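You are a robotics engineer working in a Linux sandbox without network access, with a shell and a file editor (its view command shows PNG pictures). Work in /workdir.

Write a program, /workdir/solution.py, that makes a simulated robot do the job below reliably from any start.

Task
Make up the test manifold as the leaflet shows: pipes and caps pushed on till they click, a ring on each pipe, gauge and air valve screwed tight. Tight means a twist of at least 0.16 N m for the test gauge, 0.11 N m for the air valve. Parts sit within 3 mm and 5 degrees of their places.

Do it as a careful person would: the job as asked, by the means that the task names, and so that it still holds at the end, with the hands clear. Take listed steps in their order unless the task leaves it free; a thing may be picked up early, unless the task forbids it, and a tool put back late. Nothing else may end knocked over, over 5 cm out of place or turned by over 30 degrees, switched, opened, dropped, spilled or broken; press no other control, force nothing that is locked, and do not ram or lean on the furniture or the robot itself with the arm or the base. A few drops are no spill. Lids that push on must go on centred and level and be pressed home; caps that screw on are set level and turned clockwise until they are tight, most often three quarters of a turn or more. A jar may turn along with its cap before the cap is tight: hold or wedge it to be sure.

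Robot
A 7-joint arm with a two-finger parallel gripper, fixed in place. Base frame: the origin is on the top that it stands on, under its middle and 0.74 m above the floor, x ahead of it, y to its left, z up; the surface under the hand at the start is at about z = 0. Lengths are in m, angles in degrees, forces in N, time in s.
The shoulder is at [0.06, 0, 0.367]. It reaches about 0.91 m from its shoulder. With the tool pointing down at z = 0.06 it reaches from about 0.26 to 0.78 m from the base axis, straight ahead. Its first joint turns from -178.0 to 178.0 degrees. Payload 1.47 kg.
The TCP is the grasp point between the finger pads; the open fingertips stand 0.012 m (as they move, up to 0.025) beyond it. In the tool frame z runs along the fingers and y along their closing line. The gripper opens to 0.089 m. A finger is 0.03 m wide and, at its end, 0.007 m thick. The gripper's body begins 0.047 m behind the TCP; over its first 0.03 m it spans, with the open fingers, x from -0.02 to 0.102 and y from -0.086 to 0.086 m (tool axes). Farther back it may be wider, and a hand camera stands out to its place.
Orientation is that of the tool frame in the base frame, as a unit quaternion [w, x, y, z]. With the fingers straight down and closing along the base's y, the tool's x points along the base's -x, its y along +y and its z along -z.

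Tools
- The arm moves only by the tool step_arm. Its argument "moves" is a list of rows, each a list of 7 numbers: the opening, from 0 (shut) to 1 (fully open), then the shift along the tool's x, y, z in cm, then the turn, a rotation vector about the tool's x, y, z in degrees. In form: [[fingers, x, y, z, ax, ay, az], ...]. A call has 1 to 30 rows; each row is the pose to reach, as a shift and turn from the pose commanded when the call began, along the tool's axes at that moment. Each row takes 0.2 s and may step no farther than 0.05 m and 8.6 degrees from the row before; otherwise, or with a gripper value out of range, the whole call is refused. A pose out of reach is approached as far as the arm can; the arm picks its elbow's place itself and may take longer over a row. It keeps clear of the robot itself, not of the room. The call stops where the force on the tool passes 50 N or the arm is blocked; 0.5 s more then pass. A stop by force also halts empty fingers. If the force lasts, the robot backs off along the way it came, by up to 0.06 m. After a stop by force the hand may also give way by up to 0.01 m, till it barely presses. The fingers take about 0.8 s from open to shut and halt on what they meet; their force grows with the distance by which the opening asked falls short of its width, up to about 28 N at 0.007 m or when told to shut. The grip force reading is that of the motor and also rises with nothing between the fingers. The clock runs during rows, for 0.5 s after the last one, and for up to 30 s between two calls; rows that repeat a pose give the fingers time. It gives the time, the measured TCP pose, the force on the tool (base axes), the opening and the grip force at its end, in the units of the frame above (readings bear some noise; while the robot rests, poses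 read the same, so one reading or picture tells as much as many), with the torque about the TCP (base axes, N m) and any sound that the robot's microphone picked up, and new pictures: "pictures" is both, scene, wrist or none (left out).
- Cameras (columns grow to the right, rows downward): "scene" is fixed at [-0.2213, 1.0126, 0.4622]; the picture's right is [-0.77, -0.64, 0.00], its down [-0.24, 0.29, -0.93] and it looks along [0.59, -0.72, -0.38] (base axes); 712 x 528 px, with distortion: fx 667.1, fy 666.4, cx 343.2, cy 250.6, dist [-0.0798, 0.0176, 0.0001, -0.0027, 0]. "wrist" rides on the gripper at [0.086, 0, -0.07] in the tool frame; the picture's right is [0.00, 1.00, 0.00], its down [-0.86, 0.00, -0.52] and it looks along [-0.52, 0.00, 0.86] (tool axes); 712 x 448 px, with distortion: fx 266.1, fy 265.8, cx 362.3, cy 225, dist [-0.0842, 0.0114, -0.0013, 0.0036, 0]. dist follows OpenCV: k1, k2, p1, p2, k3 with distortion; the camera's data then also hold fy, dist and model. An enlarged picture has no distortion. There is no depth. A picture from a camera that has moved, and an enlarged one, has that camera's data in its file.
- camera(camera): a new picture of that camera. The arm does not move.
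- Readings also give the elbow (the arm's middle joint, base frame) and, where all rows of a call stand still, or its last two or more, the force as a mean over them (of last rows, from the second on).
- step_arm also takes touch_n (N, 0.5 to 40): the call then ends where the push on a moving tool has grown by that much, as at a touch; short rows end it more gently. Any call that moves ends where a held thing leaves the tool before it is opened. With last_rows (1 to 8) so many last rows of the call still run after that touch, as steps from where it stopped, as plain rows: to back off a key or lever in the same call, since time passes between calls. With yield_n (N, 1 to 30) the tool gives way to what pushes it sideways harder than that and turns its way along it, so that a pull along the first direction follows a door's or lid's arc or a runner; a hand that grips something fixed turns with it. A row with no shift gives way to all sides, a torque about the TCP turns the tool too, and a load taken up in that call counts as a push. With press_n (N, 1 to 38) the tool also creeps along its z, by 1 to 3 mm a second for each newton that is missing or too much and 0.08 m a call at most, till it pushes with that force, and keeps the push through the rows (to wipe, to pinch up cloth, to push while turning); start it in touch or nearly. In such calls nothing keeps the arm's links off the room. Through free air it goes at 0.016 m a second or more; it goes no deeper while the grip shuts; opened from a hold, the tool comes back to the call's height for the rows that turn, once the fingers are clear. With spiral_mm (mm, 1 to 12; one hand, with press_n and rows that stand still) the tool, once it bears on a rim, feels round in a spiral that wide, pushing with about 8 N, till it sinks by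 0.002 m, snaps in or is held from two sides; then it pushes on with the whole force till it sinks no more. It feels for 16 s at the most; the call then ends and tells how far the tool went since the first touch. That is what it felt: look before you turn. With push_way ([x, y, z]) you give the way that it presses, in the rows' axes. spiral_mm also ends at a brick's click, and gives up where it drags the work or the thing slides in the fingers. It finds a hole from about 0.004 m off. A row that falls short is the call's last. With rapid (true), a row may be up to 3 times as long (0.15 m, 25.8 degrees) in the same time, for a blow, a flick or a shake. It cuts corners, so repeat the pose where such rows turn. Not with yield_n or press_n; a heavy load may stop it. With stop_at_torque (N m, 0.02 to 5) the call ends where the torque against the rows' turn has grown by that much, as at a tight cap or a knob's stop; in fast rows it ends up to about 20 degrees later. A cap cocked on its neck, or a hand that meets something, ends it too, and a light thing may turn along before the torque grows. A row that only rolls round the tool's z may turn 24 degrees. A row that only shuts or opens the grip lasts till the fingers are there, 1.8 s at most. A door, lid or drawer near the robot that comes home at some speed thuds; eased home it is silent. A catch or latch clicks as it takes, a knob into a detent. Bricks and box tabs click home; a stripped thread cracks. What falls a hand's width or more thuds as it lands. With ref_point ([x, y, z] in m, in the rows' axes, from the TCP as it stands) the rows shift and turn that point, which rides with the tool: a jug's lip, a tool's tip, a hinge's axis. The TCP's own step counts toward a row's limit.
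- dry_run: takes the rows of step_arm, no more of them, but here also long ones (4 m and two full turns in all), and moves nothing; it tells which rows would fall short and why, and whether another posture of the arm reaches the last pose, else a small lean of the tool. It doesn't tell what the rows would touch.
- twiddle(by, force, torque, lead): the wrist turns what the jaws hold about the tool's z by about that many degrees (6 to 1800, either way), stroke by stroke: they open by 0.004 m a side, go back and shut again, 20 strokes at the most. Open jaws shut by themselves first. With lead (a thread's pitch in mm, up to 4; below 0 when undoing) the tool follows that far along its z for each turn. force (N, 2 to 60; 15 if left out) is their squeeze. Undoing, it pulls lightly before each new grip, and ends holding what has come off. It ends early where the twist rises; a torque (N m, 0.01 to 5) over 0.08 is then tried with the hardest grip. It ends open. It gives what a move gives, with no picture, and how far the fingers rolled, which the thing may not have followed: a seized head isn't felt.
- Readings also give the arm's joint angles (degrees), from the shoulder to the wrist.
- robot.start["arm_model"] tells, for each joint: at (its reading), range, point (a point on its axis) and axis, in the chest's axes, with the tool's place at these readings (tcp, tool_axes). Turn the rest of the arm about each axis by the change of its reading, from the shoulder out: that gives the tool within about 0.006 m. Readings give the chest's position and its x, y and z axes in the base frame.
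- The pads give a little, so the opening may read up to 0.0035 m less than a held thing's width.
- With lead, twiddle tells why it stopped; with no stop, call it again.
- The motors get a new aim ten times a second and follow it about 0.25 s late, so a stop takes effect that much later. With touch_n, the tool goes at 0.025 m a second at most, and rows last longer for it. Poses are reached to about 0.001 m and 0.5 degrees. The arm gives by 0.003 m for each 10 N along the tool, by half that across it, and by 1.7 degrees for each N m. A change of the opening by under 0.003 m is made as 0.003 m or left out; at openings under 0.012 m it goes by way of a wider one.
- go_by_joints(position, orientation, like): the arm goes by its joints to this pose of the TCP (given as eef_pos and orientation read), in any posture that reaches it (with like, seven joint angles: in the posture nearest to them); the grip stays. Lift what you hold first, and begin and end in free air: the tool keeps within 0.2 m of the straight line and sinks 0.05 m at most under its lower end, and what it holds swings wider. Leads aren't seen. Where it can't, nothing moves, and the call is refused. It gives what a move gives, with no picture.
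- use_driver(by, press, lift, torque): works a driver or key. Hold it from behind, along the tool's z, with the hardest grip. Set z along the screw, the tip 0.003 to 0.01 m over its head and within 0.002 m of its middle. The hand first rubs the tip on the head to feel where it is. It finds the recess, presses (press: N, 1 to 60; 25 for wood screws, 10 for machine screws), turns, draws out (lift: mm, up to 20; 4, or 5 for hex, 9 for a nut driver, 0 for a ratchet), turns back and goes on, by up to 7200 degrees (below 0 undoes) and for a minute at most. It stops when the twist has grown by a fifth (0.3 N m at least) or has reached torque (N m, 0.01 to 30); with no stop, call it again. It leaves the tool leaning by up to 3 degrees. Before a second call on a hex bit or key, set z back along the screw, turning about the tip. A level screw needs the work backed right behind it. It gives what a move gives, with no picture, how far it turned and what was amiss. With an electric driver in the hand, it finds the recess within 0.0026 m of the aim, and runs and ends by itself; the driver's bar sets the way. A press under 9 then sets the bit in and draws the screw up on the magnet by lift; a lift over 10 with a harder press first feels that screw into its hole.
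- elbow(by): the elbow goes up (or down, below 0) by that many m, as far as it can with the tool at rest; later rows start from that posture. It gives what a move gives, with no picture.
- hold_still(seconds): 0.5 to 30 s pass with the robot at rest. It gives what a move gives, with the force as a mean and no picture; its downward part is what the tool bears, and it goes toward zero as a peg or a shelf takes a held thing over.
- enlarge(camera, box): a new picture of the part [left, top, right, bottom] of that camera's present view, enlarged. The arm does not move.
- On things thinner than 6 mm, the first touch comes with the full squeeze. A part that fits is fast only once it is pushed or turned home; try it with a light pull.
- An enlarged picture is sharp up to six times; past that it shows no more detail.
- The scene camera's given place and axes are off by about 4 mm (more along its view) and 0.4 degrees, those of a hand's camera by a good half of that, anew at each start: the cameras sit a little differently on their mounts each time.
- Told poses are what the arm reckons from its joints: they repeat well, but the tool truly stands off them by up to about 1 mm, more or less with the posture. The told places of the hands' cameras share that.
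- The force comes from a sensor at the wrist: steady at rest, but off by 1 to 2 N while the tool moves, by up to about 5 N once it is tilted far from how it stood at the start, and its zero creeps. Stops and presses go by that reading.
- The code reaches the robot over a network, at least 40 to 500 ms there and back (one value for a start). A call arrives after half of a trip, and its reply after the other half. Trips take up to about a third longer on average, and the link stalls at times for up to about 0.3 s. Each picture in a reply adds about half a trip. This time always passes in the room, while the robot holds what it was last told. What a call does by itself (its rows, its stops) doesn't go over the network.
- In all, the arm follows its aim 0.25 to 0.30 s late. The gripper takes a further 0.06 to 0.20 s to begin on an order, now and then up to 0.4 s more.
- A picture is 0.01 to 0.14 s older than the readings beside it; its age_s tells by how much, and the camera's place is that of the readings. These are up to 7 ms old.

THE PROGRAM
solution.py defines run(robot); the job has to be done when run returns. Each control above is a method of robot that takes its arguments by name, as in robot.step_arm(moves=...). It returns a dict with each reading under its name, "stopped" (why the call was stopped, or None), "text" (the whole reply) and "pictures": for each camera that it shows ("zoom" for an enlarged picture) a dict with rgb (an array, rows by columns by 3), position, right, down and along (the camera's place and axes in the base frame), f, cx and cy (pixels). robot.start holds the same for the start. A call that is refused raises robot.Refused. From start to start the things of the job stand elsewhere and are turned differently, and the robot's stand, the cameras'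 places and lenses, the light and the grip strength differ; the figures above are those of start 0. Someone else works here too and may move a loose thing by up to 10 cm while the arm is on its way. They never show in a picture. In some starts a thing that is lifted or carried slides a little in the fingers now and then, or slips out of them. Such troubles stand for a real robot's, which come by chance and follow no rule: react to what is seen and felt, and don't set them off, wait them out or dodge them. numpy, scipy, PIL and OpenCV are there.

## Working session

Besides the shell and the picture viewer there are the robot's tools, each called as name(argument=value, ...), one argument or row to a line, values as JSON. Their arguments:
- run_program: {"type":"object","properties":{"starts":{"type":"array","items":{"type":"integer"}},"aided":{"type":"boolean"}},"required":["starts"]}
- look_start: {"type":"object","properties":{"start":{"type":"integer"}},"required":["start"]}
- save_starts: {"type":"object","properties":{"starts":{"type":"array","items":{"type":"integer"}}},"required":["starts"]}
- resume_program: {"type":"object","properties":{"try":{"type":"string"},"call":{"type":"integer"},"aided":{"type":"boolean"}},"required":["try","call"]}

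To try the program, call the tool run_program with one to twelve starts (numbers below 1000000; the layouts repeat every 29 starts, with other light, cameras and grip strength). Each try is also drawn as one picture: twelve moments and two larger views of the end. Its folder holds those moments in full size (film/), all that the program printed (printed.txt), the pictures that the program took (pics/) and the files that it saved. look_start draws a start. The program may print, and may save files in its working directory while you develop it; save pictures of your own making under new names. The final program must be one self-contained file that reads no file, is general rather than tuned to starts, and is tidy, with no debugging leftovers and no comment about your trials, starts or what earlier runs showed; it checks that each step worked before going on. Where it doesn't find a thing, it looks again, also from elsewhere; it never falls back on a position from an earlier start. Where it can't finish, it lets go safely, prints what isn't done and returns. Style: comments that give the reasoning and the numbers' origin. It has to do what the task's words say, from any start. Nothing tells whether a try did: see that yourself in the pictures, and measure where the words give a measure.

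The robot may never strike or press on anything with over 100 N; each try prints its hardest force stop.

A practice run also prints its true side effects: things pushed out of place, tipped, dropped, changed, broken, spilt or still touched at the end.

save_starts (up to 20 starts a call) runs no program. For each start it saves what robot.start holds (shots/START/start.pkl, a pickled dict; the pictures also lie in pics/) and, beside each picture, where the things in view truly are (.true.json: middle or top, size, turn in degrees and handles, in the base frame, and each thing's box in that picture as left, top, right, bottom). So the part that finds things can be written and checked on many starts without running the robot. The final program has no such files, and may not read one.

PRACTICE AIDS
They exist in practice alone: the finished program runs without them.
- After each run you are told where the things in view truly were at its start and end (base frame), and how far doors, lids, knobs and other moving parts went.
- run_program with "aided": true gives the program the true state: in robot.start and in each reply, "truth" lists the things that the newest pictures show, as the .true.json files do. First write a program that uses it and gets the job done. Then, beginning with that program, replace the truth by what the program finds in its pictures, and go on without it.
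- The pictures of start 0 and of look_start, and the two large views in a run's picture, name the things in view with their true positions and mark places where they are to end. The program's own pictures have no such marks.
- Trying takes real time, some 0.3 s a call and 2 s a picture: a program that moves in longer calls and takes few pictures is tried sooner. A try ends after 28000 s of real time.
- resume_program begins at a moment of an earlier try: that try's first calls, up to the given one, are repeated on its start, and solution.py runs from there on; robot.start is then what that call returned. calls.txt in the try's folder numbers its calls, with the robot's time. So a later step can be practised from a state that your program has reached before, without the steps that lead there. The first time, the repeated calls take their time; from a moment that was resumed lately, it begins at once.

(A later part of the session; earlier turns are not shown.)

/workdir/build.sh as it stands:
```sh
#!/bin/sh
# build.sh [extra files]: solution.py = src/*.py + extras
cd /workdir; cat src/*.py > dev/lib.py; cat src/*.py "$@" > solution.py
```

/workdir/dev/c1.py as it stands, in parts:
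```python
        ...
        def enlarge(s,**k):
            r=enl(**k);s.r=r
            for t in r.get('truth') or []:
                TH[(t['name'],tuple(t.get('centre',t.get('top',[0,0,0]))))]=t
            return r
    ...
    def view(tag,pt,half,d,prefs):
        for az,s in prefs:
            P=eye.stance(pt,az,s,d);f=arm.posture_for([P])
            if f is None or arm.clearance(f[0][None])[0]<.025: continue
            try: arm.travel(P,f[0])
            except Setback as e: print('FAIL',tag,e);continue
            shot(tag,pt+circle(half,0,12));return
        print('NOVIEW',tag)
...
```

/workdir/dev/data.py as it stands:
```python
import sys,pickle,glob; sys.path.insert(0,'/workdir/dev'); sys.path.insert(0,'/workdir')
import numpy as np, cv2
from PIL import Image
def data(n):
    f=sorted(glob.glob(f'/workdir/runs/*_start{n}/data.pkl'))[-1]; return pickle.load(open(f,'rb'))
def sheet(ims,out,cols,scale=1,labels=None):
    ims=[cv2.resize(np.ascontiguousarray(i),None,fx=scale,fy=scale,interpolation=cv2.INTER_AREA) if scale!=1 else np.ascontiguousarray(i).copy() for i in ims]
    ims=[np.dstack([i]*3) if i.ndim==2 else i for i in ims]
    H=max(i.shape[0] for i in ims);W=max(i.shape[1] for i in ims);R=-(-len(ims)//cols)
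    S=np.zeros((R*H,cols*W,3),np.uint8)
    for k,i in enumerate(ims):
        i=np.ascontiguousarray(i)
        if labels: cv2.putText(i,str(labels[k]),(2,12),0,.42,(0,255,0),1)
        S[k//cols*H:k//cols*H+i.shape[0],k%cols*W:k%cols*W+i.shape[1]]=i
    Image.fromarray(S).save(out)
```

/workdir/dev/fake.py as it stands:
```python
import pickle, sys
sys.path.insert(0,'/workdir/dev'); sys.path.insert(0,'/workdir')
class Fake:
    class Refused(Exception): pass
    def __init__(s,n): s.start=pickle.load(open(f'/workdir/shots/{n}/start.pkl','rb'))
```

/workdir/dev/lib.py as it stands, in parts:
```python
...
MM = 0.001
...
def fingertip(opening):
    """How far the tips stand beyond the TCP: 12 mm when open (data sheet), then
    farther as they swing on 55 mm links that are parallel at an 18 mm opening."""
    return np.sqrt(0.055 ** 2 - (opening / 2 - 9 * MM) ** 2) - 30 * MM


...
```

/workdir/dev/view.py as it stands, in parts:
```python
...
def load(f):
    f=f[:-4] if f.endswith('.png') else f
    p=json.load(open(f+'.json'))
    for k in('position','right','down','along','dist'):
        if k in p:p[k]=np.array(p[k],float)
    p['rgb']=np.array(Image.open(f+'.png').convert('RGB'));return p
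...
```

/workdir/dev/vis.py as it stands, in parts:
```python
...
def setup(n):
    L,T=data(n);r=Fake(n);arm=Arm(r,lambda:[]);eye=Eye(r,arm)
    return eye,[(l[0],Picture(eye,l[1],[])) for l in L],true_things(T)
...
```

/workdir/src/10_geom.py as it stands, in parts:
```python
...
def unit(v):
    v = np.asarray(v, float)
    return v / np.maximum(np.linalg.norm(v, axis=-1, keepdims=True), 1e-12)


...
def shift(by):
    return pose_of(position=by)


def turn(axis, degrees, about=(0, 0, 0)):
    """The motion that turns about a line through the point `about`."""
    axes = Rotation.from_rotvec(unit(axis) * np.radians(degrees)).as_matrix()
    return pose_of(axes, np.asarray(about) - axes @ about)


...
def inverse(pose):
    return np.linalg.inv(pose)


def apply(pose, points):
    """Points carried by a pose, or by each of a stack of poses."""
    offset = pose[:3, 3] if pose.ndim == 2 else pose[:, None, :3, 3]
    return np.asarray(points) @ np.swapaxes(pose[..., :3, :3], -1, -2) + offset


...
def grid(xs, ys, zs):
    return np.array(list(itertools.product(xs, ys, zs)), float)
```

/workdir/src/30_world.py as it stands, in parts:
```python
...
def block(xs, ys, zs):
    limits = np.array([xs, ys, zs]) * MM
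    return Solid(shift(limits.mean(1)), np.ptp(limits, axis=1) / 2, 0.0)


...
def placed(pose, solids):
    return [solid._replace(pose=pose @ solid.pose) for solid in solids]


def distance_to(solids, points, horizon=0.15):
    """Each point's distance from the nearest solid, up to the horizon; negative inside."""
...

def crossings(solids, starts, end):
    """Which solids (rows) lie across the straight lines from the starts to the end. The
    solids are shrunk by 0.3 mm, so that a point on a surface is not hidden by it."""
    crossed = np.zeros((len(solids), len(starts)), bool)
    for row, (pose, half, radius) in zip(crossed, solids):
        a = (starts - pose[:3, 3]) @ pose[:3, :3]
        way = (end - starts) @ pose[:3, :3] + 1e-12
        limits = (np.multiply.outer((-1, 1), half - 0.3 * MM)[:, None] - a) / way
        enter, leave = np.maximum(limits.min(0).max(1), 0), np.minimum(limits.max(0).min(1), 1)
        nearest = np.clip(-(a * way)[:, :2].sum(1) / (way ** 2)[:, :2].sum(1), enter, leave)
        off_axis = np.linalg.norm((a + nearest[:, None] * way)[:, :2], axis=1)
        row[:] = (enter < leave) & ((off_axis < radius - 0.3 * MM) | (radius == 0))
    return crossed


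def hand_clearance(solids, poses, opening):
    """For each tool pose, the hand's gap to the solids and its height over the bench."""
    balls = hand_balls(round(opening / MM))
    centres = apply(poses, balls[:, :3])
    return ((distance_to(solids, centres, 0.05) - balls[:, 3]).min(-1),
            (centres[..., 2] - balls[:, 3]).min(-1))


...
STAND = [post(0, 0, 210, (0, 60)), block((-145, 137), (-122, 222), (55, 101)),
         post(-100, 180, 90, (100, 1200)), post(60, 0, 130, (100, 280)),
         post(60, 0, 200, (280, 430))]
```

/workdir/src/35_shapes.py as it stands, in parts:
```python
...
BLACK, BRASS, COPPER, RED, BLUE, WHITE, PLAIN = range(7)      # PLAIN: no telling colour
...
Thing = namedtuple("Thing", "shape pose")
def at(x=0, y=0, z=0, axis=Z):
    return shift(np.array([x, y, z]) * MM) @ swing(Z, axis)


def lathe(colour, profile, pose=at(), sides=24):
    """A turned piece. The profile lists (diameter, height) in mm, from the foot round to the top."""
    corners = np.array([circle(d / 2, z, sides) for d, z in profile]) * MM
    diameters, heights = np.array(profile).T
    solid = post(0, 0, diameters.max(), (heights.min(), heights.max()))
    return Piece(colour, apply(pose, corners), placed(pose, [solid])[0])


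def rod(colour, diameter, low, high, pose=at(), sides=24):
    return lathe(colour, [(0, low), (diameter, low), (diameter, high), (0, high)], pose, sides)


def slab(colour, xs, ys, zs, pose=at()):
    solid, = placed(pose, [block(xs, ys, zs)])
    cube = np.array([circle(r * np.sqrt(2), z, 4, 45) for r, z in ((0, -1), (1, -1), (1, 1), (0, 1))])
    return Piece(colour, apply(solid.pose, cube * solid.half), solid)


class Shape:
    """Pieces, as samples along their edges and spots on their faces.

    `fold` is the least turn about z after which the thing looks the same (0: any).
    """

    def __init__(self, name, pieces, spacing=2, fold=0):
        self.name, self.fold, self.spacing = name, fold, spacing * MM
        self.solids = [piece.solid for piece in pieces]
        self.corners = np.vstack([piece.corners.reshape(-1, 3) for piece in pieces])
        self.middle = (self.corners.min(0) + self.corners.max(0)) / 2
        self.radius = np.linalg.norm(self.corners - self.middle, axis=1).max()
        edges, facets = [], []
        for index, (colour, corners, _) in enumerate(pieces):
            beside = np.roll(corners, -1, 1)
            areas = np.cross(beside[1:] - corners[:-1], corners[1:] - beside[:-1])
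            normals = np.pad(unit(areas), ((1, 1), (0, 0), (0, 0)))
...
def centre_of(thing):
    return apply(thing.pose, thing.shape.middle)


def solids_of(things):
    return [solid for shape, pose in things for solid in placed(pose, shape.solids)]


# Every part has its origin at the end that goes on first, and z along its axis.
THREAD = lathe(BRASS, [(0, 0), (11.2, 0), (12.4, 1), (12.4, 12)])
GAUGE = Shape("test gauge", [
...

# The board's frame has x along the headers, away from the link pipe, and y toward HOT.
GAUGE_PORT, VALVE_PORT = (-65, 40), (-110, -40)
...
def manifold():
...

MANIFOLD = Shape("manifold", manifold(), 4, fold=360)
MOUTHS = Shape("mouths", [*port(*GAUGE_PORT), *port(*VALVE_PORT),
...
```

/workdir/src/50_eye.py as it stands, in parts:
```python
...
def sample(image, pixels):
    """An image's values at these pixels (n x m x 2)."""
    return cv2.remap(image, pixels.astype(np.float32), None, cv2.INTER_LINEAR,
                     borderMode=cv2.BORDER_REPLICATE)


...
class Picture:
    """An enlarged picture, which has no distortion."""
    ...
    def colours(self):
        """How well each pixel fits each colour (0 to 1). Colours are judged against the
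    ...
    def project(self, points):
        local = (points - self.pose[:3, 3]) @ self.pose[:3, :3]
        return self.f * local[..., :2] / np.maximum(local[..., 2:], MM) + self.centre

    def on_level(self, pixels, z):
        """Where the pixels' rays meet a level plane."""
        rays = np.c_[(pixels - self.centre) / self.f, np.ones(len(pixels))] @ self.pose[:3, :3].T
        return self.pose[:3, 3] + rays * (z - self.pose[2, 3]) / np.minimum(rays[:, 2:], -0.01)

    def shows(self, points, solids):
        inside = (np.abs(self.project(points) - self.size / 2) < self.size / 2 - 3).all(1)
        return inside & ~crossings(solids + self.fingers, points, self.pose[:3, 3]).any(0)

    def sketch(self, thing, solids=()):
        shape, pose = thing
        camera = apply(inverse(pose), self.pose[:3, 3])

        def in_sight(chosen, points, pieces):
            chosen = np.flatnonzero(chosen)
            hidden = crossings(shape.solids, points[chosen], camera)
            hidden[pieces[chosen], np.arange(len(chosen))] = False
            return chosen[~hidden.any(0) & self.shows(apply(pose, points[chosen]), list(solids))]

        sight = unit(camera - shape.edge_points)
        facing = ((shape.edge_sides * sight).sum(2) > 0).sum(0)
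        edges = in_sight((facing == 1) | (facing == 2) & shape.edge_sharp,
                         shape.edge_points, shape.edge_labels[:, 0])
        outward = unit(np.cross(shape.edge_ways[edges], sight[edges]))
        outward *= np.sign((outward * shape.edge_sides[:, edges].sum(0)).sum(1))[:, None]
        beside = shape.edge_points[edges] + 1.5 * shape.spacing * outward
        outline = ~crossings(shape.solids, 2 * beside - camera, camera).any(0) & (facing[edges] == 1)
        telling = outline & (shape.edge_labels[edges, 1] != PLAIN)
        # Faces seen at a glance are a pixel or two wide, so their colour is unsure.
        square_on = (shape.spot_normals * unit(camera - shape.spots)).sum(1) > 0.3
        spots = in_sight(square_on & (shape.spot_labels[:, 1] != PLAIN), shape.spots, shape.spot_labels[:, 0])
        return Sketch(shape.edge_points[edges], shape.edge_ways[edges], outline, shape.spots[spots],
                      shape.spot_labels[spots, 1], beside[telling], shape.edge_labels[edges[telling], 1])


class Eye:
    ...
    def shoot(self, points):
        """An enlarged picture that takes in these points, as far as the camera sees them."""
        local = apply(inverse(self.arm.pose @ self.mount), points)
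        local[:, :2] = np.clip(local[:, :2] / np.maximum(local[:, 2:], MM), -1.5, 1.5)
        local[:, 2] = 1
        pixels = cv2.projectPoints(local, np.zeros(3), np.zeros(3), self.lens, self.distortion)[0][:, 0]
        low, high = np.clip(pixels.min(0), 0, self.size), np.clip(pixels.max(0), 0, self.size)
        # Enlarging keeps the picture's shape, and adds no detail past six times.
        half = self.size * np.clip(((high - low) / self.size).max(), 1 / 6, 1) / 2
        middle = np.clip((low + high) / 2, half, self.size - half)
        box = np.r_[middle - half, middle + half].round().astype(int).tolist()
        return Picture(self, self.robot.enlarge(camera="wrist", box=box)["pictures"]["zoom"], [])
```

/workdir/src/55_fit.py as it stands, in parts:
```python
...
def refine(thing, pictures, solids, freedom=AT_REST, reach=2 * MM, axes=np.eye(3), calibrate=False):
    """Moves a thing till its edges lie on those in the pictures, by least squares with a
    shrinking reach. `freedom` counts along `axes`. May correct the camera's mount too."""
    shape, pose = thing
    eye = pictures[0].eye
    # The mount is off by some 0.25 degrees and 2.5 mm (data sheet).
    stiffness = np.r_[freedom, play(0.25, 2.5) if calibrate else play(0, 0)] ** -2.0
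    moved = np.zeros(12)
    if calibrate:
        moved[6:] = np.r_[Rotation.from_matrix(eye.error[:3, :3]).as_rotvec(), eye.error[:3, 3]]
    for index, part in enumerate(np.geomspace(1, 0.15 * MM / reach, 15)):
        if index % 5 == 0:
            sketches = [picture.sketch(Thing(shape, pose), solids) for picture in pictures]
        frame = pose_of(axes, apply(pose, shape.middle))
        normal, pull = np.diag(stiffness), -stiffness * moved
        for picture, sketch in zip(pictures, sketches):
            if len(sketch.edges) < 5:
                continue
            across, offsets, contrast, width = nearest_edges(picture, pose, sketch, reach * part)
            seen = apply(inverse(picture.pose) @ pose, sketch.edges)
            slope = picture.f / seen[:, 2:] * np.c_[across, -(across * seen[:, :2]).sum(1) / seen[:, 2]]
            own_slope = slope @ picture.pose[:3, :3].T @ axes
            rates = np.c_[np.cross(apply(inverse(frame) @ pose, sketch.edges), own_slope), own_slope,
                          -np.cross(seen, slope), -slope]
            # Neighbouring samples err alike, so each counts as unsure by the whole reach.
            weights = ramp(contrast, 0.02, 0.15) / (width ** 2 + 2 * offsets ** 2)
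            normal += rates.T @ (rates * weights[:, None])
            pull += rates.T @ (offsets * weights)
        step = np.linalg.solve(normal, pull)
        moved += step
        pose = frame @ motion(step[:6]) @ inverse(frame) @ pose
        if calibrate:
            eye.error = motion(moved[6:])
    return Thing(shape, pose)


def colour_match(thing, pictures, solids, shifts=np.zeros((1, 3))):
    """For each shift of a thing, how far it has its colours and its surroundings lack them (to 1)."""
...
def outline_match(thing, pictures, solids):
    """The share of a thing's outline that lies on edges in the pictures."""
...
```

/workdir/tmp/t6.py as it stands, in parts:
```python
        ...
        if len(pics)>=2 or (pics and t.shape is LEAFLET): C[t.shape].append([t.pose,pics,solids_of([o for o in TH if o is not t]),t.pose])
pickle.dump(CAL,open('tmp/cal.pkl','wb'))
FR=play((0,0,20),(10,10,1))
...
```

View /workdir/tmp/m.png

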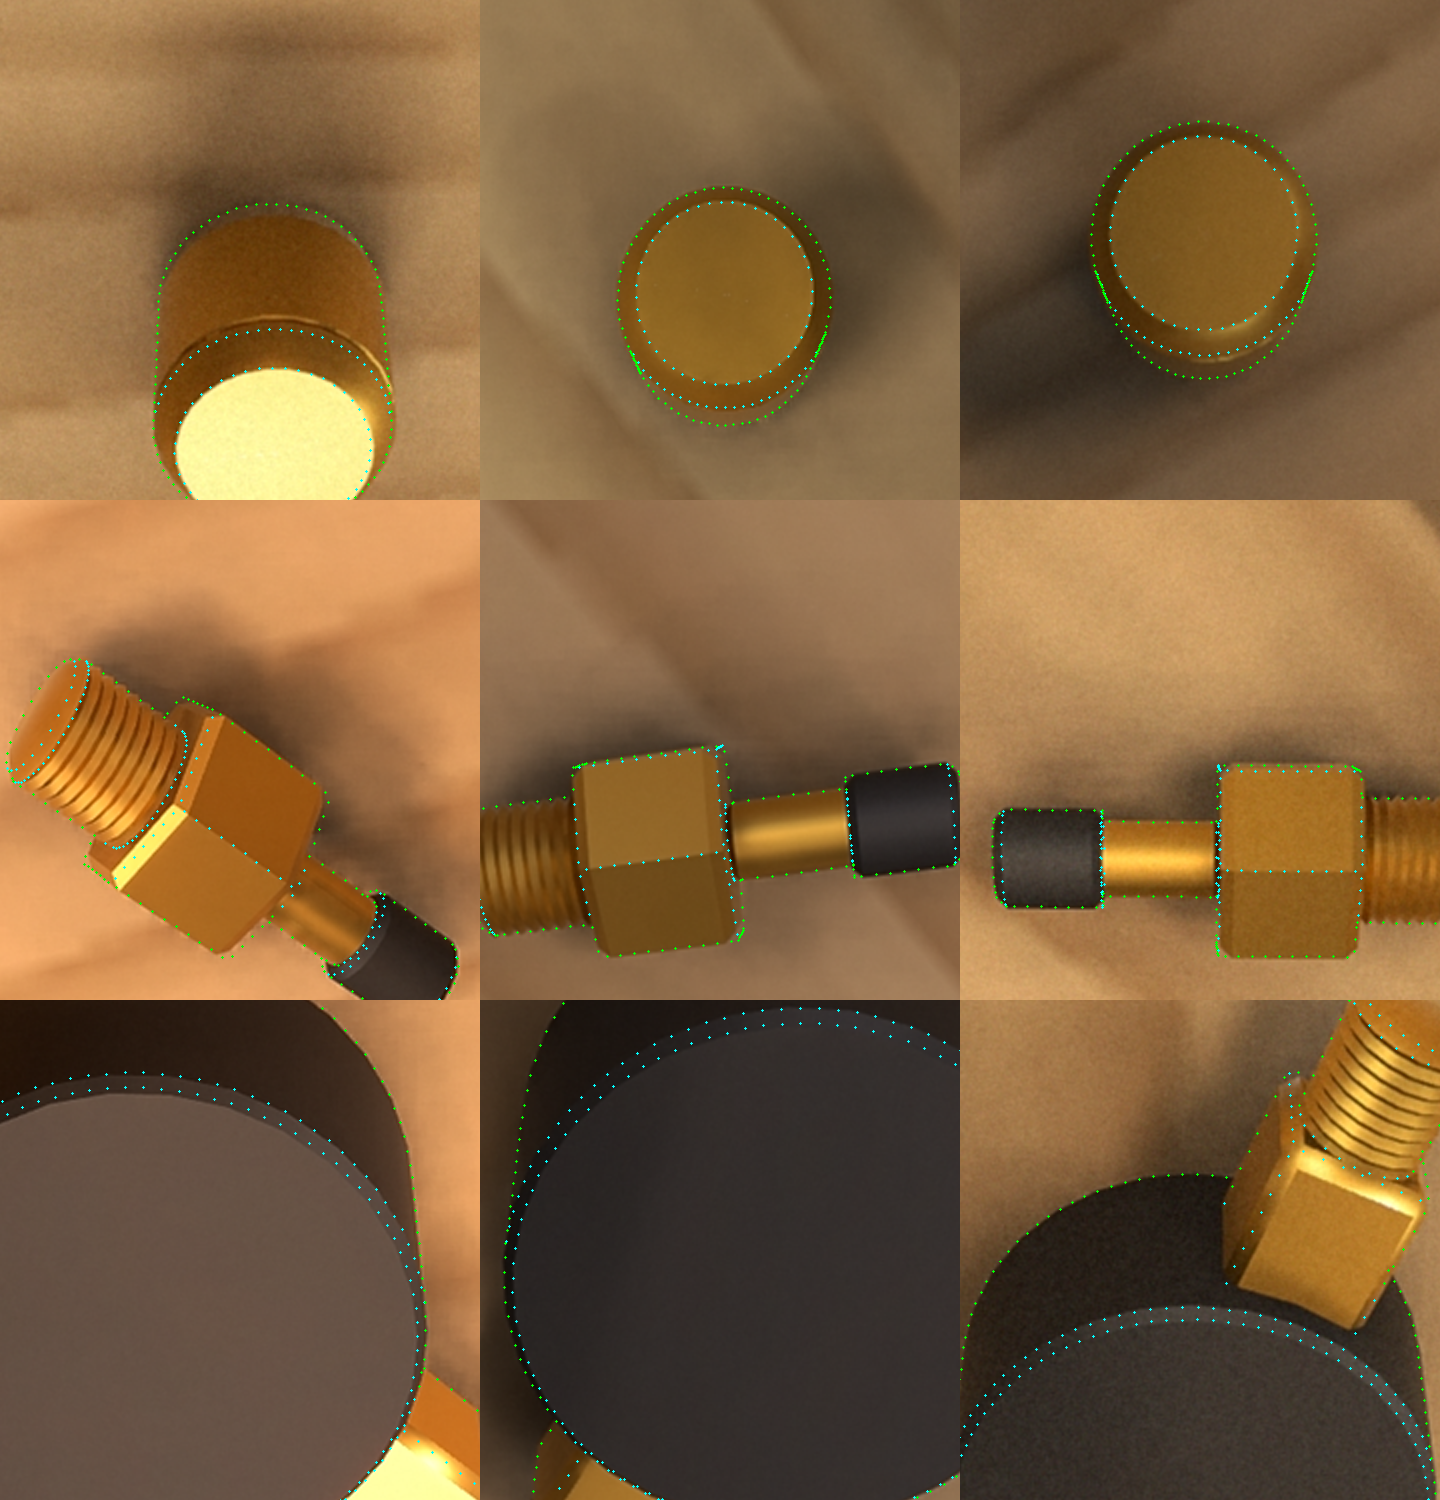

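View /workdir/tmp/m2.png

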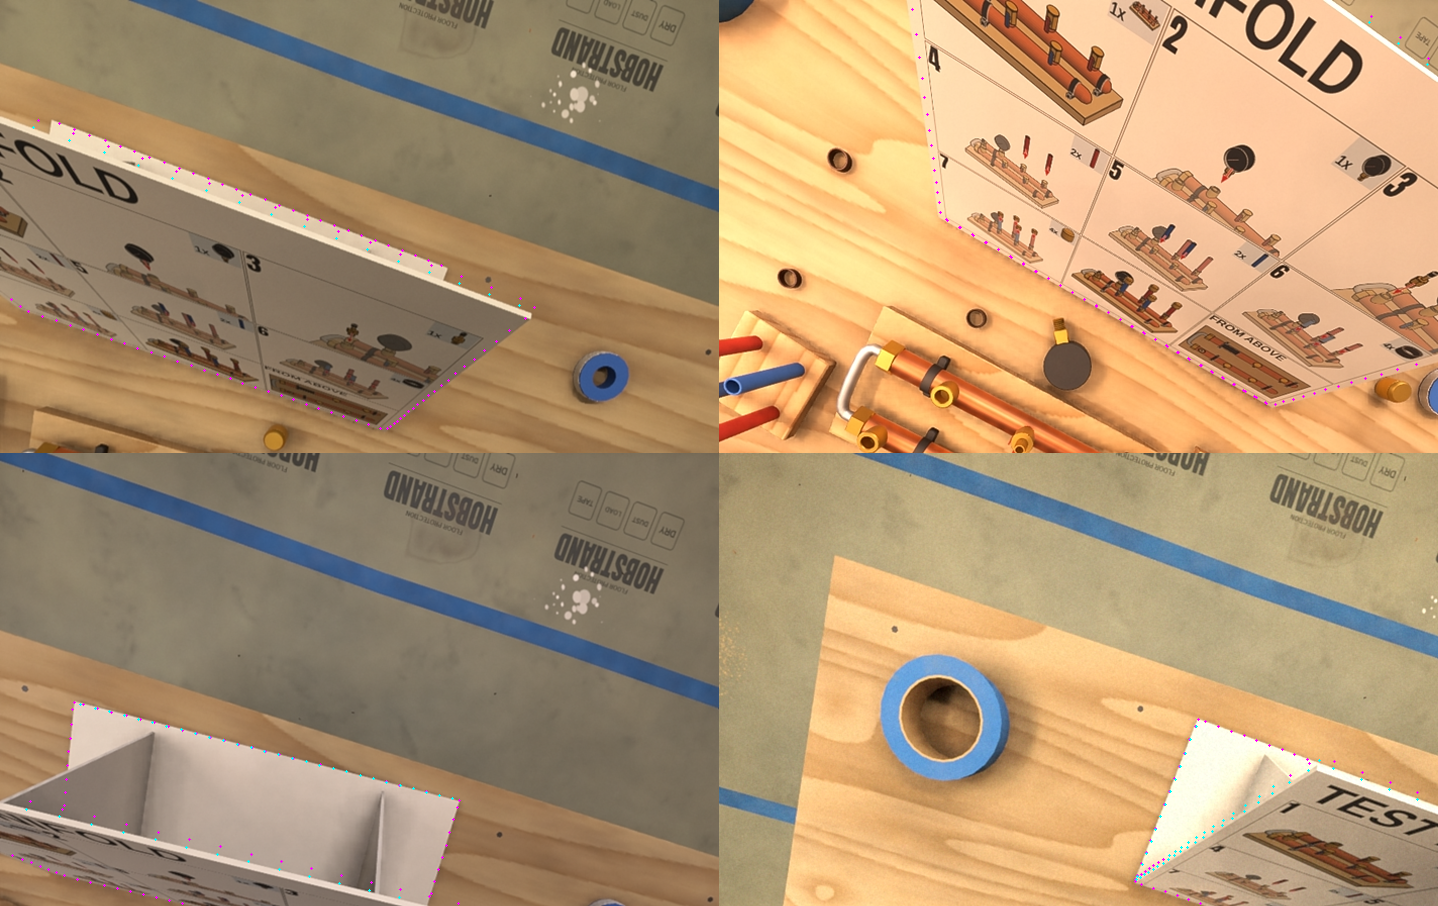

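```bash
cd /workdir && python3 - <<'EOF'
s=open('src/30_world.py').read()
a=s.index('def crossings');b=s.index('def hand_clearance')
s=s[:a]+'''def crossings(solids, starts, end, grow=-0.3 * MM):
    """Which solids (rows) lie across the straight lines from the starts to the end. Unless
    told otherwise they are shrunk a little, so that a point on a surface is not hidden by it."""
    if not solids:
        return np.zeros((0, len(starts)), bool)
    poses, halves, radii = map(np.array, zip(*solids))
    to_solid = poses[:, :3, 3] - end
    off_line = (to_solid ** 2).sum(1)[:, None] - (to_solid @ unit(starts - end).T) ** 2
    crossed = off_line < ((halves + grow) ** 2).sum(1)[:, None]
    solid, line = np.nonzero(crossed)
    start, way = (np.einsum("ni,nij->nj", v, poses[solid, :3, :3])
                  for v in (starts[line] - poses[solid, :3, 3], end - starts[line]))
    limits = (np.multiply.outer((-1, 1), np.maximum(halves[solid] + grow, 0)) - start) / (way + 1e-12)
    enter, leave = np.maximum(limits.min(0).max(1), 0), np.minimum(limits.max(0).min(1), 1)
    nearest = np.clip(-(start * way)[:, :2].sum(1) / ((way ** 2)[:, :2].sum(1) + 1e-12), enter, leave)
    off_axis = np.linalg.norm((start + nearest[:, None] * way)[:, :2], axis=1)
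    crossed[solid, line] = (enter < leave) & ((off_axis < radii[solid] + grow) | (radii[solid] == 0))
    return crossed


def hand_solids(opening):
    """The pads, their links and the gripper's body, as they block the hand camera's view."""
    inner, tip = opening / MM / 2, fingertip(opening) / MM + 1
    finger = [block((-17, 17), (inner - 0.5, inner + 15), (tip - 46, tip)),
              block((-17, 17), (inner + 5, inner + 55), (tip - 90, tip - 36))]
    return finger + placed(turn(Z, 180), finger) + [block((-22, 31), (-52, 52), (-100, -46))]


'''+s[b:]
open('src/30_world.py','w').write(s)

s=open('src/35_shapes.py').read()
s=s.replace('''    `fold` is the least turn about z after which the thing looks the same (0: any).
    """

    def __init__(self, name, pieces, spacing=2, fold=0):
        self.name, self.fold, self.spacing = name, fold, spacing * MM
''','''    `colour` is what gives the thing away, `fold` the least turn about z after which it
    looks the same (0: any), and `rests` lists how it may lie: (tilt about x, on what height).
    """

    def __init__(self, name, colour, pieces, spacing=2, fold=0, rests=((0, 0),)):
        self.name, self.colour, self.pieces = name, colour, pieces
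        self.spacing, self.fold, self.rests = spacing * MM, fold, rests
''')
a=s.index('THREAD =');b=s.index("# The board's frame")
s=s[:a]+'''PLANK = 18      # the thickness of the board and of both blocks
THREAD = lathe(BRASS, [(0, 0), (11.2, 0), (12.3, 1), (12.3, 12)])
GAUGE = Shape("test gauge", BLACK, [
    THREAD, slab(BRASS, (-6.9, 6.9), (-6.9, 6.9), (12, 28)),
    lathe(BLACK, [(0, -12), (49.6, -12), (51.8, -11), (51.8, 12), (46, 12)], at(z=52, axis=-Y), 36),
    lathe(WHITE, [(46, 12), (0, 12)], at(z=52, axis=-Y), 36)], 2, 360, [(90, 0), (-90, 0), (0, 0)])
VALVE = Shape("air valve", BRASS, [
    THREAD, rod(BRASS, 20.7, 12, 25.8, sides=6), lathe(BRASS, [(7, 25.8), (7, 38)]),
    lathe(BLACK, [(0, 38), (9.6, 38), (9.6, 48), (8, 49), (0, 49)])], 1.5, 60, [(90, 0), (0, 0)])
RED_PIPE, BLUE_PIPE = (
    Shape(name, colour, [lathe(colour, [(12, 0), (15.9, 0), (15.9, 85), (12, 85)])],
          rests=[(0, PLANK), (0, 0), (90, 0)]) for name, colour in (("red pipe", RED), ("blue pipe", BLUE)))
RING = Shape("ring", BLACK, [lathe(BLACK, [(17.4, 0), (20.4, 0), (20.4, 8.4), (17.4, 8.4), (17.4, 0)])], 1.2)
CAP = Shape("cap", BRASS, [lathe(BRASS, [(21, 3.3), (24.5, 3.3), (24.5, 23), (20.4, 27), (0, 27)]),
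                           lathe(PLAIN, [(16.5, 0), (21, 0), (21, 3.3)])], 1.5, 0, [(0, 0), (90, 0), (180, 0)])

'''+s[b:]
a=s.index('MANIFOLD = Shape')
s=s[:a]+'''MANIFOLD = Shape("manifold", COPPER, manifold(), 4, 360)

# Things that only have to be left alone. The leaflet is an A3 sheet on a stand.
LEAFLET = Shape("leaflet", WHITE, [slab(WHITE, (-210, 210), (0, 4), (0, 299), at(y=-96) @ turn(X, -28)),
                                   slab(WHITE, (-210, 210), (-96, 96), (0, 4))], 10, 360)
GAUGE_BLOCK = Shape("gauge block", BLACK, [slab(PLAIN, (-70, 70), (-35, 35), (0, PLANK))] + [
    lathe(BLACK, [(13, PLANK), (0, PLANK)], at(x)) for x in (-40, 40)], 2, 180)
PEG_BLOCK = Shape("peg block", PLAIN, [slab(PLAIN, (-50, 50), (-55, 55), (0, PLANK))] + [
    rod(PLAIN, 11, PLANK, 34, at(x, y)) for x in (-25, 25) for y in (-30, 30)], 4, 180)
TAPE, SPOOL = (Shape(name, BLUE, [lathe(BLUE, [(outer, 0), (outer, height), (inner, height)])], 4)
               for name, outer, inner, height in (("tape roll", 116, 76, 48), ("spool", 54, 24, 16)))


'''
open('src/35_shapes.py','w').write(s)

s=open('src/50_eye.py').read()
s=s.replace('''        def in_sight(chosen, points, pieces):
            chosen = np.flatnonzero(chosen)
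            hidden = crossings(shape.solids, points[chosen], camera)
            hidden[pieces[chosen], np.arange(len(chosen))] = False
            return chosen[~hidden.any(0) & self.shows(apply(pose, points[chosen]), list(solids))]
''','''        def past_other_pieces(points, pieces):
            hidden = crossings(shape.solids, points, camera)
            hidden[pieces, np.arange(len(points))] = False
            return ~hidden.any(0)

        def in_sight(chosen, points, pieces):
            chosen = np.flatnonzero(chosen)
            return chosen[past_other_pieces(points[chosen], pieces[chosen])
                          & self.shows(apply(pose, points[chosen]), solids)]
''').replace("~crossings(shape.solids, 2 * beside - camera, camera).any(0) & (facing[edges] == 1)","past_other_pieces(2 * beside - camera, shape.edge_labels[edges, 0]) & (facing[edges] == 1)")
s=s.replace("def sketch(self, thing, solids=()):","def sketch(self, thing, solids):")
s=s.replace('''        return Picture(self, self.robot.enlarge(camera="wrist", box=box)["pictures"]["zoom"], [])
''','''        data = self.robot.enlarge(camera="wrist", box=box)["pictures"]["zoom"]
        return Picture(self, data, placed(self.arm.pose, hand_solids(self.arm.width)))
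''')
s=s.replace('''    def sketch(self''','''    def patches(self, colour, solids):
        """The whole patches of a colour that the solids don't account for: the middle of
        each in px, and its length if it lies on the bench."""
        mask = (self.colours[..., colour] > 0.5).astype(np.uint8)
        v, u = np.nonzero(mask)
        known = crossings(solids + self.fingers, self.on_level(np.c_[u, v], 0), self.pose[:3, 3], 2.5 * MM)
        mask[v, u] = ~known.any(0)
        mask = cv2.morphologyEx(mask, cv2.MORPH_CLOSE, np.ones((5, 5)))
        for outline in cv2.findContours(mask, cv2.RETR_EXTERNAL, cv2.CHAIN_APPROX_SIMPLE)[0]:
            if (outline > 0).all() and (outline < self.size - 1).all():
                middle = np.array(cv2.minEnclosingCircle(outline)[0])
                flat = np.float32(self.on_level(outline[:, 0], 0)[:, :2] / MM)
                yield middle, 2 * cv2.minEnclosingCircle(flat)[1] * MM

    def sketch(self''')
open('src/50_eye.py','w').write(s)

s=open('src/55_fit.py').read()
s+='''def grade(thing, pictures, solids):
    """How well the pictures bear a thing out, from 0 to 1: it takes both colour and outline."""
    return max(colour_match(thing, pictures, solids)[0], 0) * outline_match(thing, pictures, solids)


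def search(things, pictures, solids, shifts):
    """The best match among these things at all these shifts, and its score."""
    scores = np.array([colour_match(thing, pictures, solids, shifts) for thing in things])
    which, where = np.unravel_index(scores.argmax(), scores.shape)
    return moved(things[which], shift(shifts[where])), scores.max()


def moved(thing, by):
    return Thing(thing.shape, by @ thing.pose)


def spun(thing, angles, axis=Z):
    return [moved(thing, turn(axis, angle, centre_of(thing))) for angle in angles]


def flat_shifts(span, count):
    ticks = np.linspace(-span, span, count)
    return grid(ticks, ticks, [0])


def settle(thing, pictures, solids):
    """From a rough pose of a resting thing to an exact one."""
    step = thing.shape.spacing
    upright_and_round = not thing.shape.fold and abs(thing.pose[2, 2]) > 0.99
    things = spun(thing, [0] if upright_and_round else range(-9, 10, 3))
    return refine(search(things, pictures, solids, flat_shifts(3 * step, 13))[0], pictures, solids, reach=step)


def guesses(shape, picture, pixel, solids):
    """For each way that a shape may rest, its best pose at a patch of its colour."""
    for tilt, level in shape.rests:
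        pose = turn(X, tilt)
        thing = Thing(shape, shift((level * MM - apply(pose, shape.corners)[:, 2].min()) * Z) @ pose)
        heart = apply(thing.pose, shape.spots[shape.spot_labels[:, 1] == shape.colour].mean(0))
        thing = moved(thing, shift(-heart))
        place = shift(picture.on_level(pixel[None], heart[2])[0])
        headings = range(0, 360 if tilt % 180 else max(shape.fold, 1), 15)
        thing, score = search([moved(thing, place @ turn(Z, angle)) for angle in headings], [picture],
                              solids, flat_shifts(0.55 * shape.radius, 21 if shape.radius > 0.07 else 11))
        if score > 0.2:
            yield thing


'''
s=s.replace("    moved = np.zeros(12)","    gone = np.zeros(12)").replace("moved[6:]","gone[6:]").replace("stiffness * moved","stiffness * gone").replace("moved += step","gone += step")
open('src/55_fit.py','w').write(s)
EOF
./build.sh; cat > tmp/t7.py <<'EOF'
import sys; sys.path.insert(0,'dev')
from vis import *
import time
CAL=pickle.load(open('tmp/cal.pkl','rb'))
def showing(thing,pics,solids):
    return [p for p in pics if p.shows(apply(thing.pose,thing.shape.spots[:40]),solids).mean()>.3]
def detect(shapes,pics,known,zone,thr):
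    found=[];rej=[]
    for p in pics:
        for colour in dict.fromkeys(s.colour for s in shapes):
            K=known+[f[1] for f in found]
            mask=STAND+[s for t in K for s in placed(t.pose,[q.solid for q in t.shape.pieces if q.colour!=PLAIN])]
            for px,L in sorted(p.patches(colour,mask),key=lambda x:-x[1]):
                if not zone(p.on_level(px[None],0)[0]): continue
                K=known+[f[1] for f in found];solids=STAND+solids_of(K);c=[]
                for sh in shapes:
                    size=max(2*np.linalg.norm(q.solid.half[:2])/1.41 for q in sh.pieces if q.colour==sh.colour)
                    if sh.colour!=colour or not .5*size<L<3*sh.radius: continue
                    for g in guesses(sh,p,px,solids):
                        v=showing(g,pics,solids) or [p];g=settle(g,v,solids);c.append((round(grade(g,v,solids),2),g,len(v)))
                c.sort(key=lambda x:-x[0])
                if c and c[0][0]>thr and distance_to(solids,centre_of(c[0][1])[None])[0]>0: found.append((*c[0],[(x[0],x[1].shape.name[:5]) for x in c[1:2]]))
                elif c: rej.append(c[0])
    return found,rej
for n in map(int,sys.argv[1:]):
    eye,P,TH=setup(n);eye.error=CAL[n][0];b=Thing(MANIFOLD,CAL[n][1])
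    pics=[p for tag,p in P if tag[0]=='survey']
    g=apply(b.pose,grid(np.arange(-.4,.41,.04),np.arange(-.2,.2,.04),[0.001]))
    eye.wood=np.median(np.vstack([sample(p.tones,p.project(g)[None])[0][p.shows(g,STAND+solids_of([b]))] for p in pics]),0)
    zone=lambda x:(np.abs(apply(inverse(b.pose),x)[:2])<(.56,.38)).all()
    t0=time.time()
    known=[b]+[t for t in TH if t.shape is LEAFLET];R=[];out=[]
    for shapes in((GAUGE,RED_PIPE,BLUE_PIPE,TAPE,SPOOL),(VALVE,CAP),(RING,GAUGE_BLOCK)):
        f,r=detect(shapes,pics,known,zone,.3);known+=[x[1] for x in f];R+=r;out+=f
    txt=[]
    for sc,t,nv,alt in out:
        d=min([np.linalg.norm(centre_of(t)-centre_of(o)) for o in TH if o.shape is t.shape]+[1])*1000
        txt.append(f"{t.shape.name[:7]} {sc:.2f}"+(f"/{alt[0][0]:.2f}" if alt else '')+(f" OFF{d:.0f}" if d>4 and t.shape not in(TAPE,SPOOL) else ''))
    miss=[(o.shape.name,centre_of(o).round(2)) for o in TH if o.shape is not PEG_BLOCK and not any(k.shape is o.shape and np.linalg.norm(centre_of(k)-centre_of(o))<.01 for k in known)]
    print(n,round(time.time()-t0),', '.join(txt),'\n   MISS',miss,'REJ',len(R),[(float(x[0]),x[1].shape.name) for x in sorted(R,key=lambda x:-x[0])[:3]])
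EOF
(python3 tmp/t7.py 0 1 2 4 7 10 > tmp/a.txt 2>&1 & python3 tmp/t7.py 13 15 16 21 24 27 > tmp/b.txt 2>&1; wait; cat tmp/a.txt tmp/b.txt)
```

```text
0 20 test ga 0.83/0.08, spool 0.66/0.15, cap 0.87/0.79, cap 0.90/0.83, cap 0.87/0.75, cap 0.88/0.76, air val 0.78/0.36, ring 0.53/0.03, gauge b 0.49/0.01, ring 0.58/0.06, ring 0.64/0.03, ring 0.57/0.01 
   MISS [('blue pipe', array([0.37, 0.62, 0.06])), ('blue pipe', array([0.43, 0.57, 0.06])), ('red pipe', array([0.37, 0.57, 0.06])), ('red pipe', array([0.43, 0.62, 0.06]))] REJ 47 [(0.55, 'ring'), (0.25, 'gauge block'), (0.18, 'red pipe')]
1 21 test ga 0.65/0.21 OFF27, spool 0.82/0.07, air val 0.72/0.25, cap 0.78/0.62, cap 0.82/0.77, cap 0.82/0.67, air val 0.52/0.32 OFF362, cap 0.77/0.67, gauge b 0.50 OFF5, ring 0.57/0.03, ring 0.53/0.01, ring 0.58/0.03, ring 0.55/0.02 
   MISS [('blue pipe', array([ 0.65, -0.27,  0.06])), ('blue pipe', array([ 0.6 , -0.32,  0.06])), ('red pipe', array([ 0.6 , -0.26,  0.06])), ('red pipe', array([ 0.64, -0.33,  0.06])), ('test gauge', array([ 0.35, -0.48,  0.01]))] REJ 50 [(0.5, 'gauge block'), (0.18, 'gauge block'), (0.16, 'test gauge')]
2 22 test ga 0.78/0.08, blue pi 0.45/0.35 OFF12, red pip 0.66/0.33, blue pi 0.73/0.36, spool 0.70/0.05, air val 0.77/0.26, cap 0.88/0.82, cap 0.88/0.78, cap 0.90/0.76, cap 0.91/0.81, gauge b 0.54, ring 0.63/0.08, ring 0.62/0.01, ring 0.52/0.03, ring 0.54/0.02, gauge b 0.33 OFF790 
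   MISS [('blue pipe', array([0.34, 0.49, 0.06])), ('red pipe', array([0.35, 0.54, 0.06]))] REJ 52 [(0.54, 'gauge block'), (0.54, 'gauge block'), (0.41, 'ring')]
4 24 red pip 0.59/0.17, red pip 0.77/0.21, blue pi 0.80/0.20, blue pi 0.75/0.37, tape ro 0.70, spool 0.54/0.07, test ga 0.41/0.23, cap 0.86/0.69, air val 0.67/0.26, cap 0.87/0.81, cap 0.86/0.79, cap 0.60/0.56, air val 0.69/0.29 OFF208, ring 0.54/0.06, ring 0.52/0.05, ring 0.46/0.01, ring 0.48/0.01, gauge b 0.43 
   MISS [] REJ 48 [(0.43, 'gauge block'), (0.43, 'gauge block'), (0.42, 'gauge block')]
7 16 red pip 0.48/0.31, red pip 0.71/0.47, blue pi 0.56/0.46 OFF11, blue pi 0.71/0.29, blue pi 0.67/0.56, spool 0.66/0.17, cap 0.84/0.84, air val 0.78/0.28, cap 0.87/0.79, cap 0.88/0.79, gauge b 0.58/0.02, ring 0.68/0.06, ring 0.45/0.06, ring 0.57/0.00, ring 0.58/0.03 
   MISS [('test gauge', array([0.33, 0.09, 0.04])), ('cap', array([0.18, 0.03, 0.01]))] REJ 32 [(0.49, 'gauge block'), (0.35, 'gauge block'), (0.21, 'test gauge')]
10 18 test ga 0.80/0.15, spool 0.68/0.10, cap 0.75/0.69, cap 0.86/0.77, cap 0.86/0.79, cap 0.83/0.73, air val 0.79/0.28, gauge b 0.50, ring 0.46/0.07, ring 0.51/0.03, ring 0.50/0.06, ring 0.49/0.02 
   MISS [('blue pipe', array([0.38, 0.59, 0.06])), ('blue pipe', array([0.43, 0.54, 0.06])), ('red pipe', array([0.37, 0.54, 0.06])), ('red pipe', array([0.44, 0.59, 0.06]))] REJ 42 [(0.5, 'gauge block'), (0.5, 'gauge block'), (0.5, 'gauge block')]
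13 24 test ga 0.80/0.04, spool 0.68/0.14, cap 0.92/0.87, cap 0.89/0.80, air val 0.74/0.37, cap 0.92/0.86, cap 0.90/0.82, gauge b 0.52, ring 0.71/0.03, ring 0.67/0.03, ring 0.62/0.03, ring 0.61/0.03 
   MISS [('blue pipe', array([0.39, 0.54, 0.06])), ('blue pipe', array([0.46, 0.5 , 0.06])), ('red pipe', array([0.4 , 0.49, 0.06])), ('red pipe', array([0.44, 0.55, 0.06]))] REJ 56 [(0.52, 'test gauge'), (0.52, 'gauge block'), (0.52, 'gauge block')]
15 26 tape ro 0.67, spool 0.59/0.16, test ga 0.73/0.20, cap 0.89/0.81, cap 0.93/0.87, cap 0.89/0.87, cap 0.91/0.86, air val 0.62/0.30, gauge b 0.54, ring 0.51/0.03, ring 0.62/0.06, ring 0.47/0.02, ring 0.64/0.01 
   MISS [('blue pipe', array([0.33, 0.38, 0.06])), ('blue pipe', array([0.36, 0.31, 0.06])), ('red pipe', array([0.3 , 0.34, 0.06])), ('red pipe', array([0.38, 0.35, 0.06]))] REJ 58 [(0.96, 'gauge block'), (0.48, 'gauge block'), (0.37, 'gauge block')]
16 23 test ga 0.80/0.02, spool 0.55/0.12, air val 0.74/0.23, cap 0.86/0.72, cap 0.86/0.77, cap 0.77/0.73, cap 0.87/0.70, ring 0.56/0.02, ring 0.63/0.04, ring 0.58/0.03, ring 0.63/0.03 
   MISS [('blue pipe', array([0.39, 0.51, 0.06])), ('blue pipe', array([0.43, 0.45, 0.06])), ('red pipe', array([0.38, 0.47, 0.06])), ('red pipe', array([0.45, 0.49, 0.06])), ('gauge block', array([ 0.34, -0.15,  0.01]))] REJ 59 [(0.35, 'gauge block'), (0.31, 'gauge block'), (0.28, 'gauge block')]
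21 17 red pip 0.78/0.39 OFF20, blue pi 0.81/0.68 OFF20, blue pi 0.34/0.08 OFF65, spool 0.71/0.30, cap 0.79/0.71, cap 0.82/0.78, air val 0.81/0.21, cap 0.89/0.77, cap 0.85/0.78, gauge b 0.46/0.01, ring 0.62/0.02, ring 0.55/0.05, ring 0.55/0.09, ring 0.70/0.05 
   MISS [('blue pipe', array([0.37, 0.66, 0.06])), ('blue pipe', array([0.42, 0.61, 0.06])), ('red pipe', array([0.36, 0.62, 0.06])), ('red pipe', array([0.43, 0.66, 0.06])), ('test gauge', array([0.36, 0.06, 0.01]))] REJ 39 [(0.22, 'cap'), (0.22, 'cap'), (0.22, 'cap')]
24 22 red pip 0.70/0.13, red pip 0.70/0.16, blue pi 0.73/0.13, blue pi 0.75/0.30, test ga 0.85/0.16, cap 0.85/0.73, air val 0.66/0.29, cap 0.78/0.70, cap 0.81/0.68, cap 0.86/0.73, ring 0.49/0.09, ring 0.51/0.10, ring 0.47/0.08, ring 0.59/0.01, gauge b 0.52 
   MISS [] REJ 44 [(0.64, 'gauge block'), (0.64, 'gauge block'), (0.42, 'test gauge')]
27 15 blue pi 0.67/0.37, spool 0.66/0.16, cap 0.83/0.75, air val 0.69/0.18, cap 0.82/0.73, air val 0.31/0.28 OFF216, cap 0.84/0.75, gauge b 0.49/0.02, ring 0.51/0.04, ring 0.47/0.04, ring 0.48/0.04, ring 0.41/0.04 
   MISS [('blue pipe', array([0.39, 0.56, 0.06])), ('red pipe', array([0.33, 0.56, 0.06])), ('red pipe', array([0.39, 0.61, 0.06])), ('test gauge', array([0.52, 0.02, 0.01])), ('cap', array([0.15, 0.02, 0.01]))] REJ 35 [(0.49, 'gauge block'), (0.49, 'gauge block'), (0.49, 'gauge block')]
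```

```bash
cd /workdir && cat >> dev/vis.py <<'EOF'
def cmap(p):
    C=np.array([(0,0,0),(255,220,0),(255,110,0),(255,0,90),(0,60,255),(255,255,255)],np.float32);c=p.colours.astype(np.float32)
    return np.clip(c@C+(1-c.sum(2,keepdims=True)).clip(0,1)*np.array([90,140,90]),0,255).astype(np.uint8)
def ready(n):
    CAL=pickle.load(open('/workdir/tmp/cal.pkl','rb'))
    eye,P,TH=setup(n);eye.error=CAL[n][0];b=Thing(MANIFOLD,CAL[n][1])
    pics=[p for tag,p in P if tag[0]=='survey']
    g=apply(b.pose,grid(np.arange(-.4,.41,.04),np.arange(-.2,.2,.04),[0.001]))
    eye.wood=np.median(np.vstack([sample(p.tones,p.project(g)[None])[0][p.shows(g,STAND+solids_of([b]))] for p in pics]),0)
    return eye,P,TH,b,pics
EOF
cat > tmp/t8.py <<'EOF'
import sys; sys.path.insert(0,'dev')
from vis import *
ims=[]
for n in (1,7,21,27,16,13):
    eye,P,TH,b,pics=ready(n);g=[t for t in TH if t.shape is GAUGE][0]
    p=min(pics,key=lambda p:np.abs((p.project(centre_of(g))-p.size/2)/p.size).max())
    ims+=[p.rgb,cmap(p)]
sheet(ims,'tmp/m.png',4,.5)
EOF
python3 tmp/t8.py
```

```text
(no output)
```

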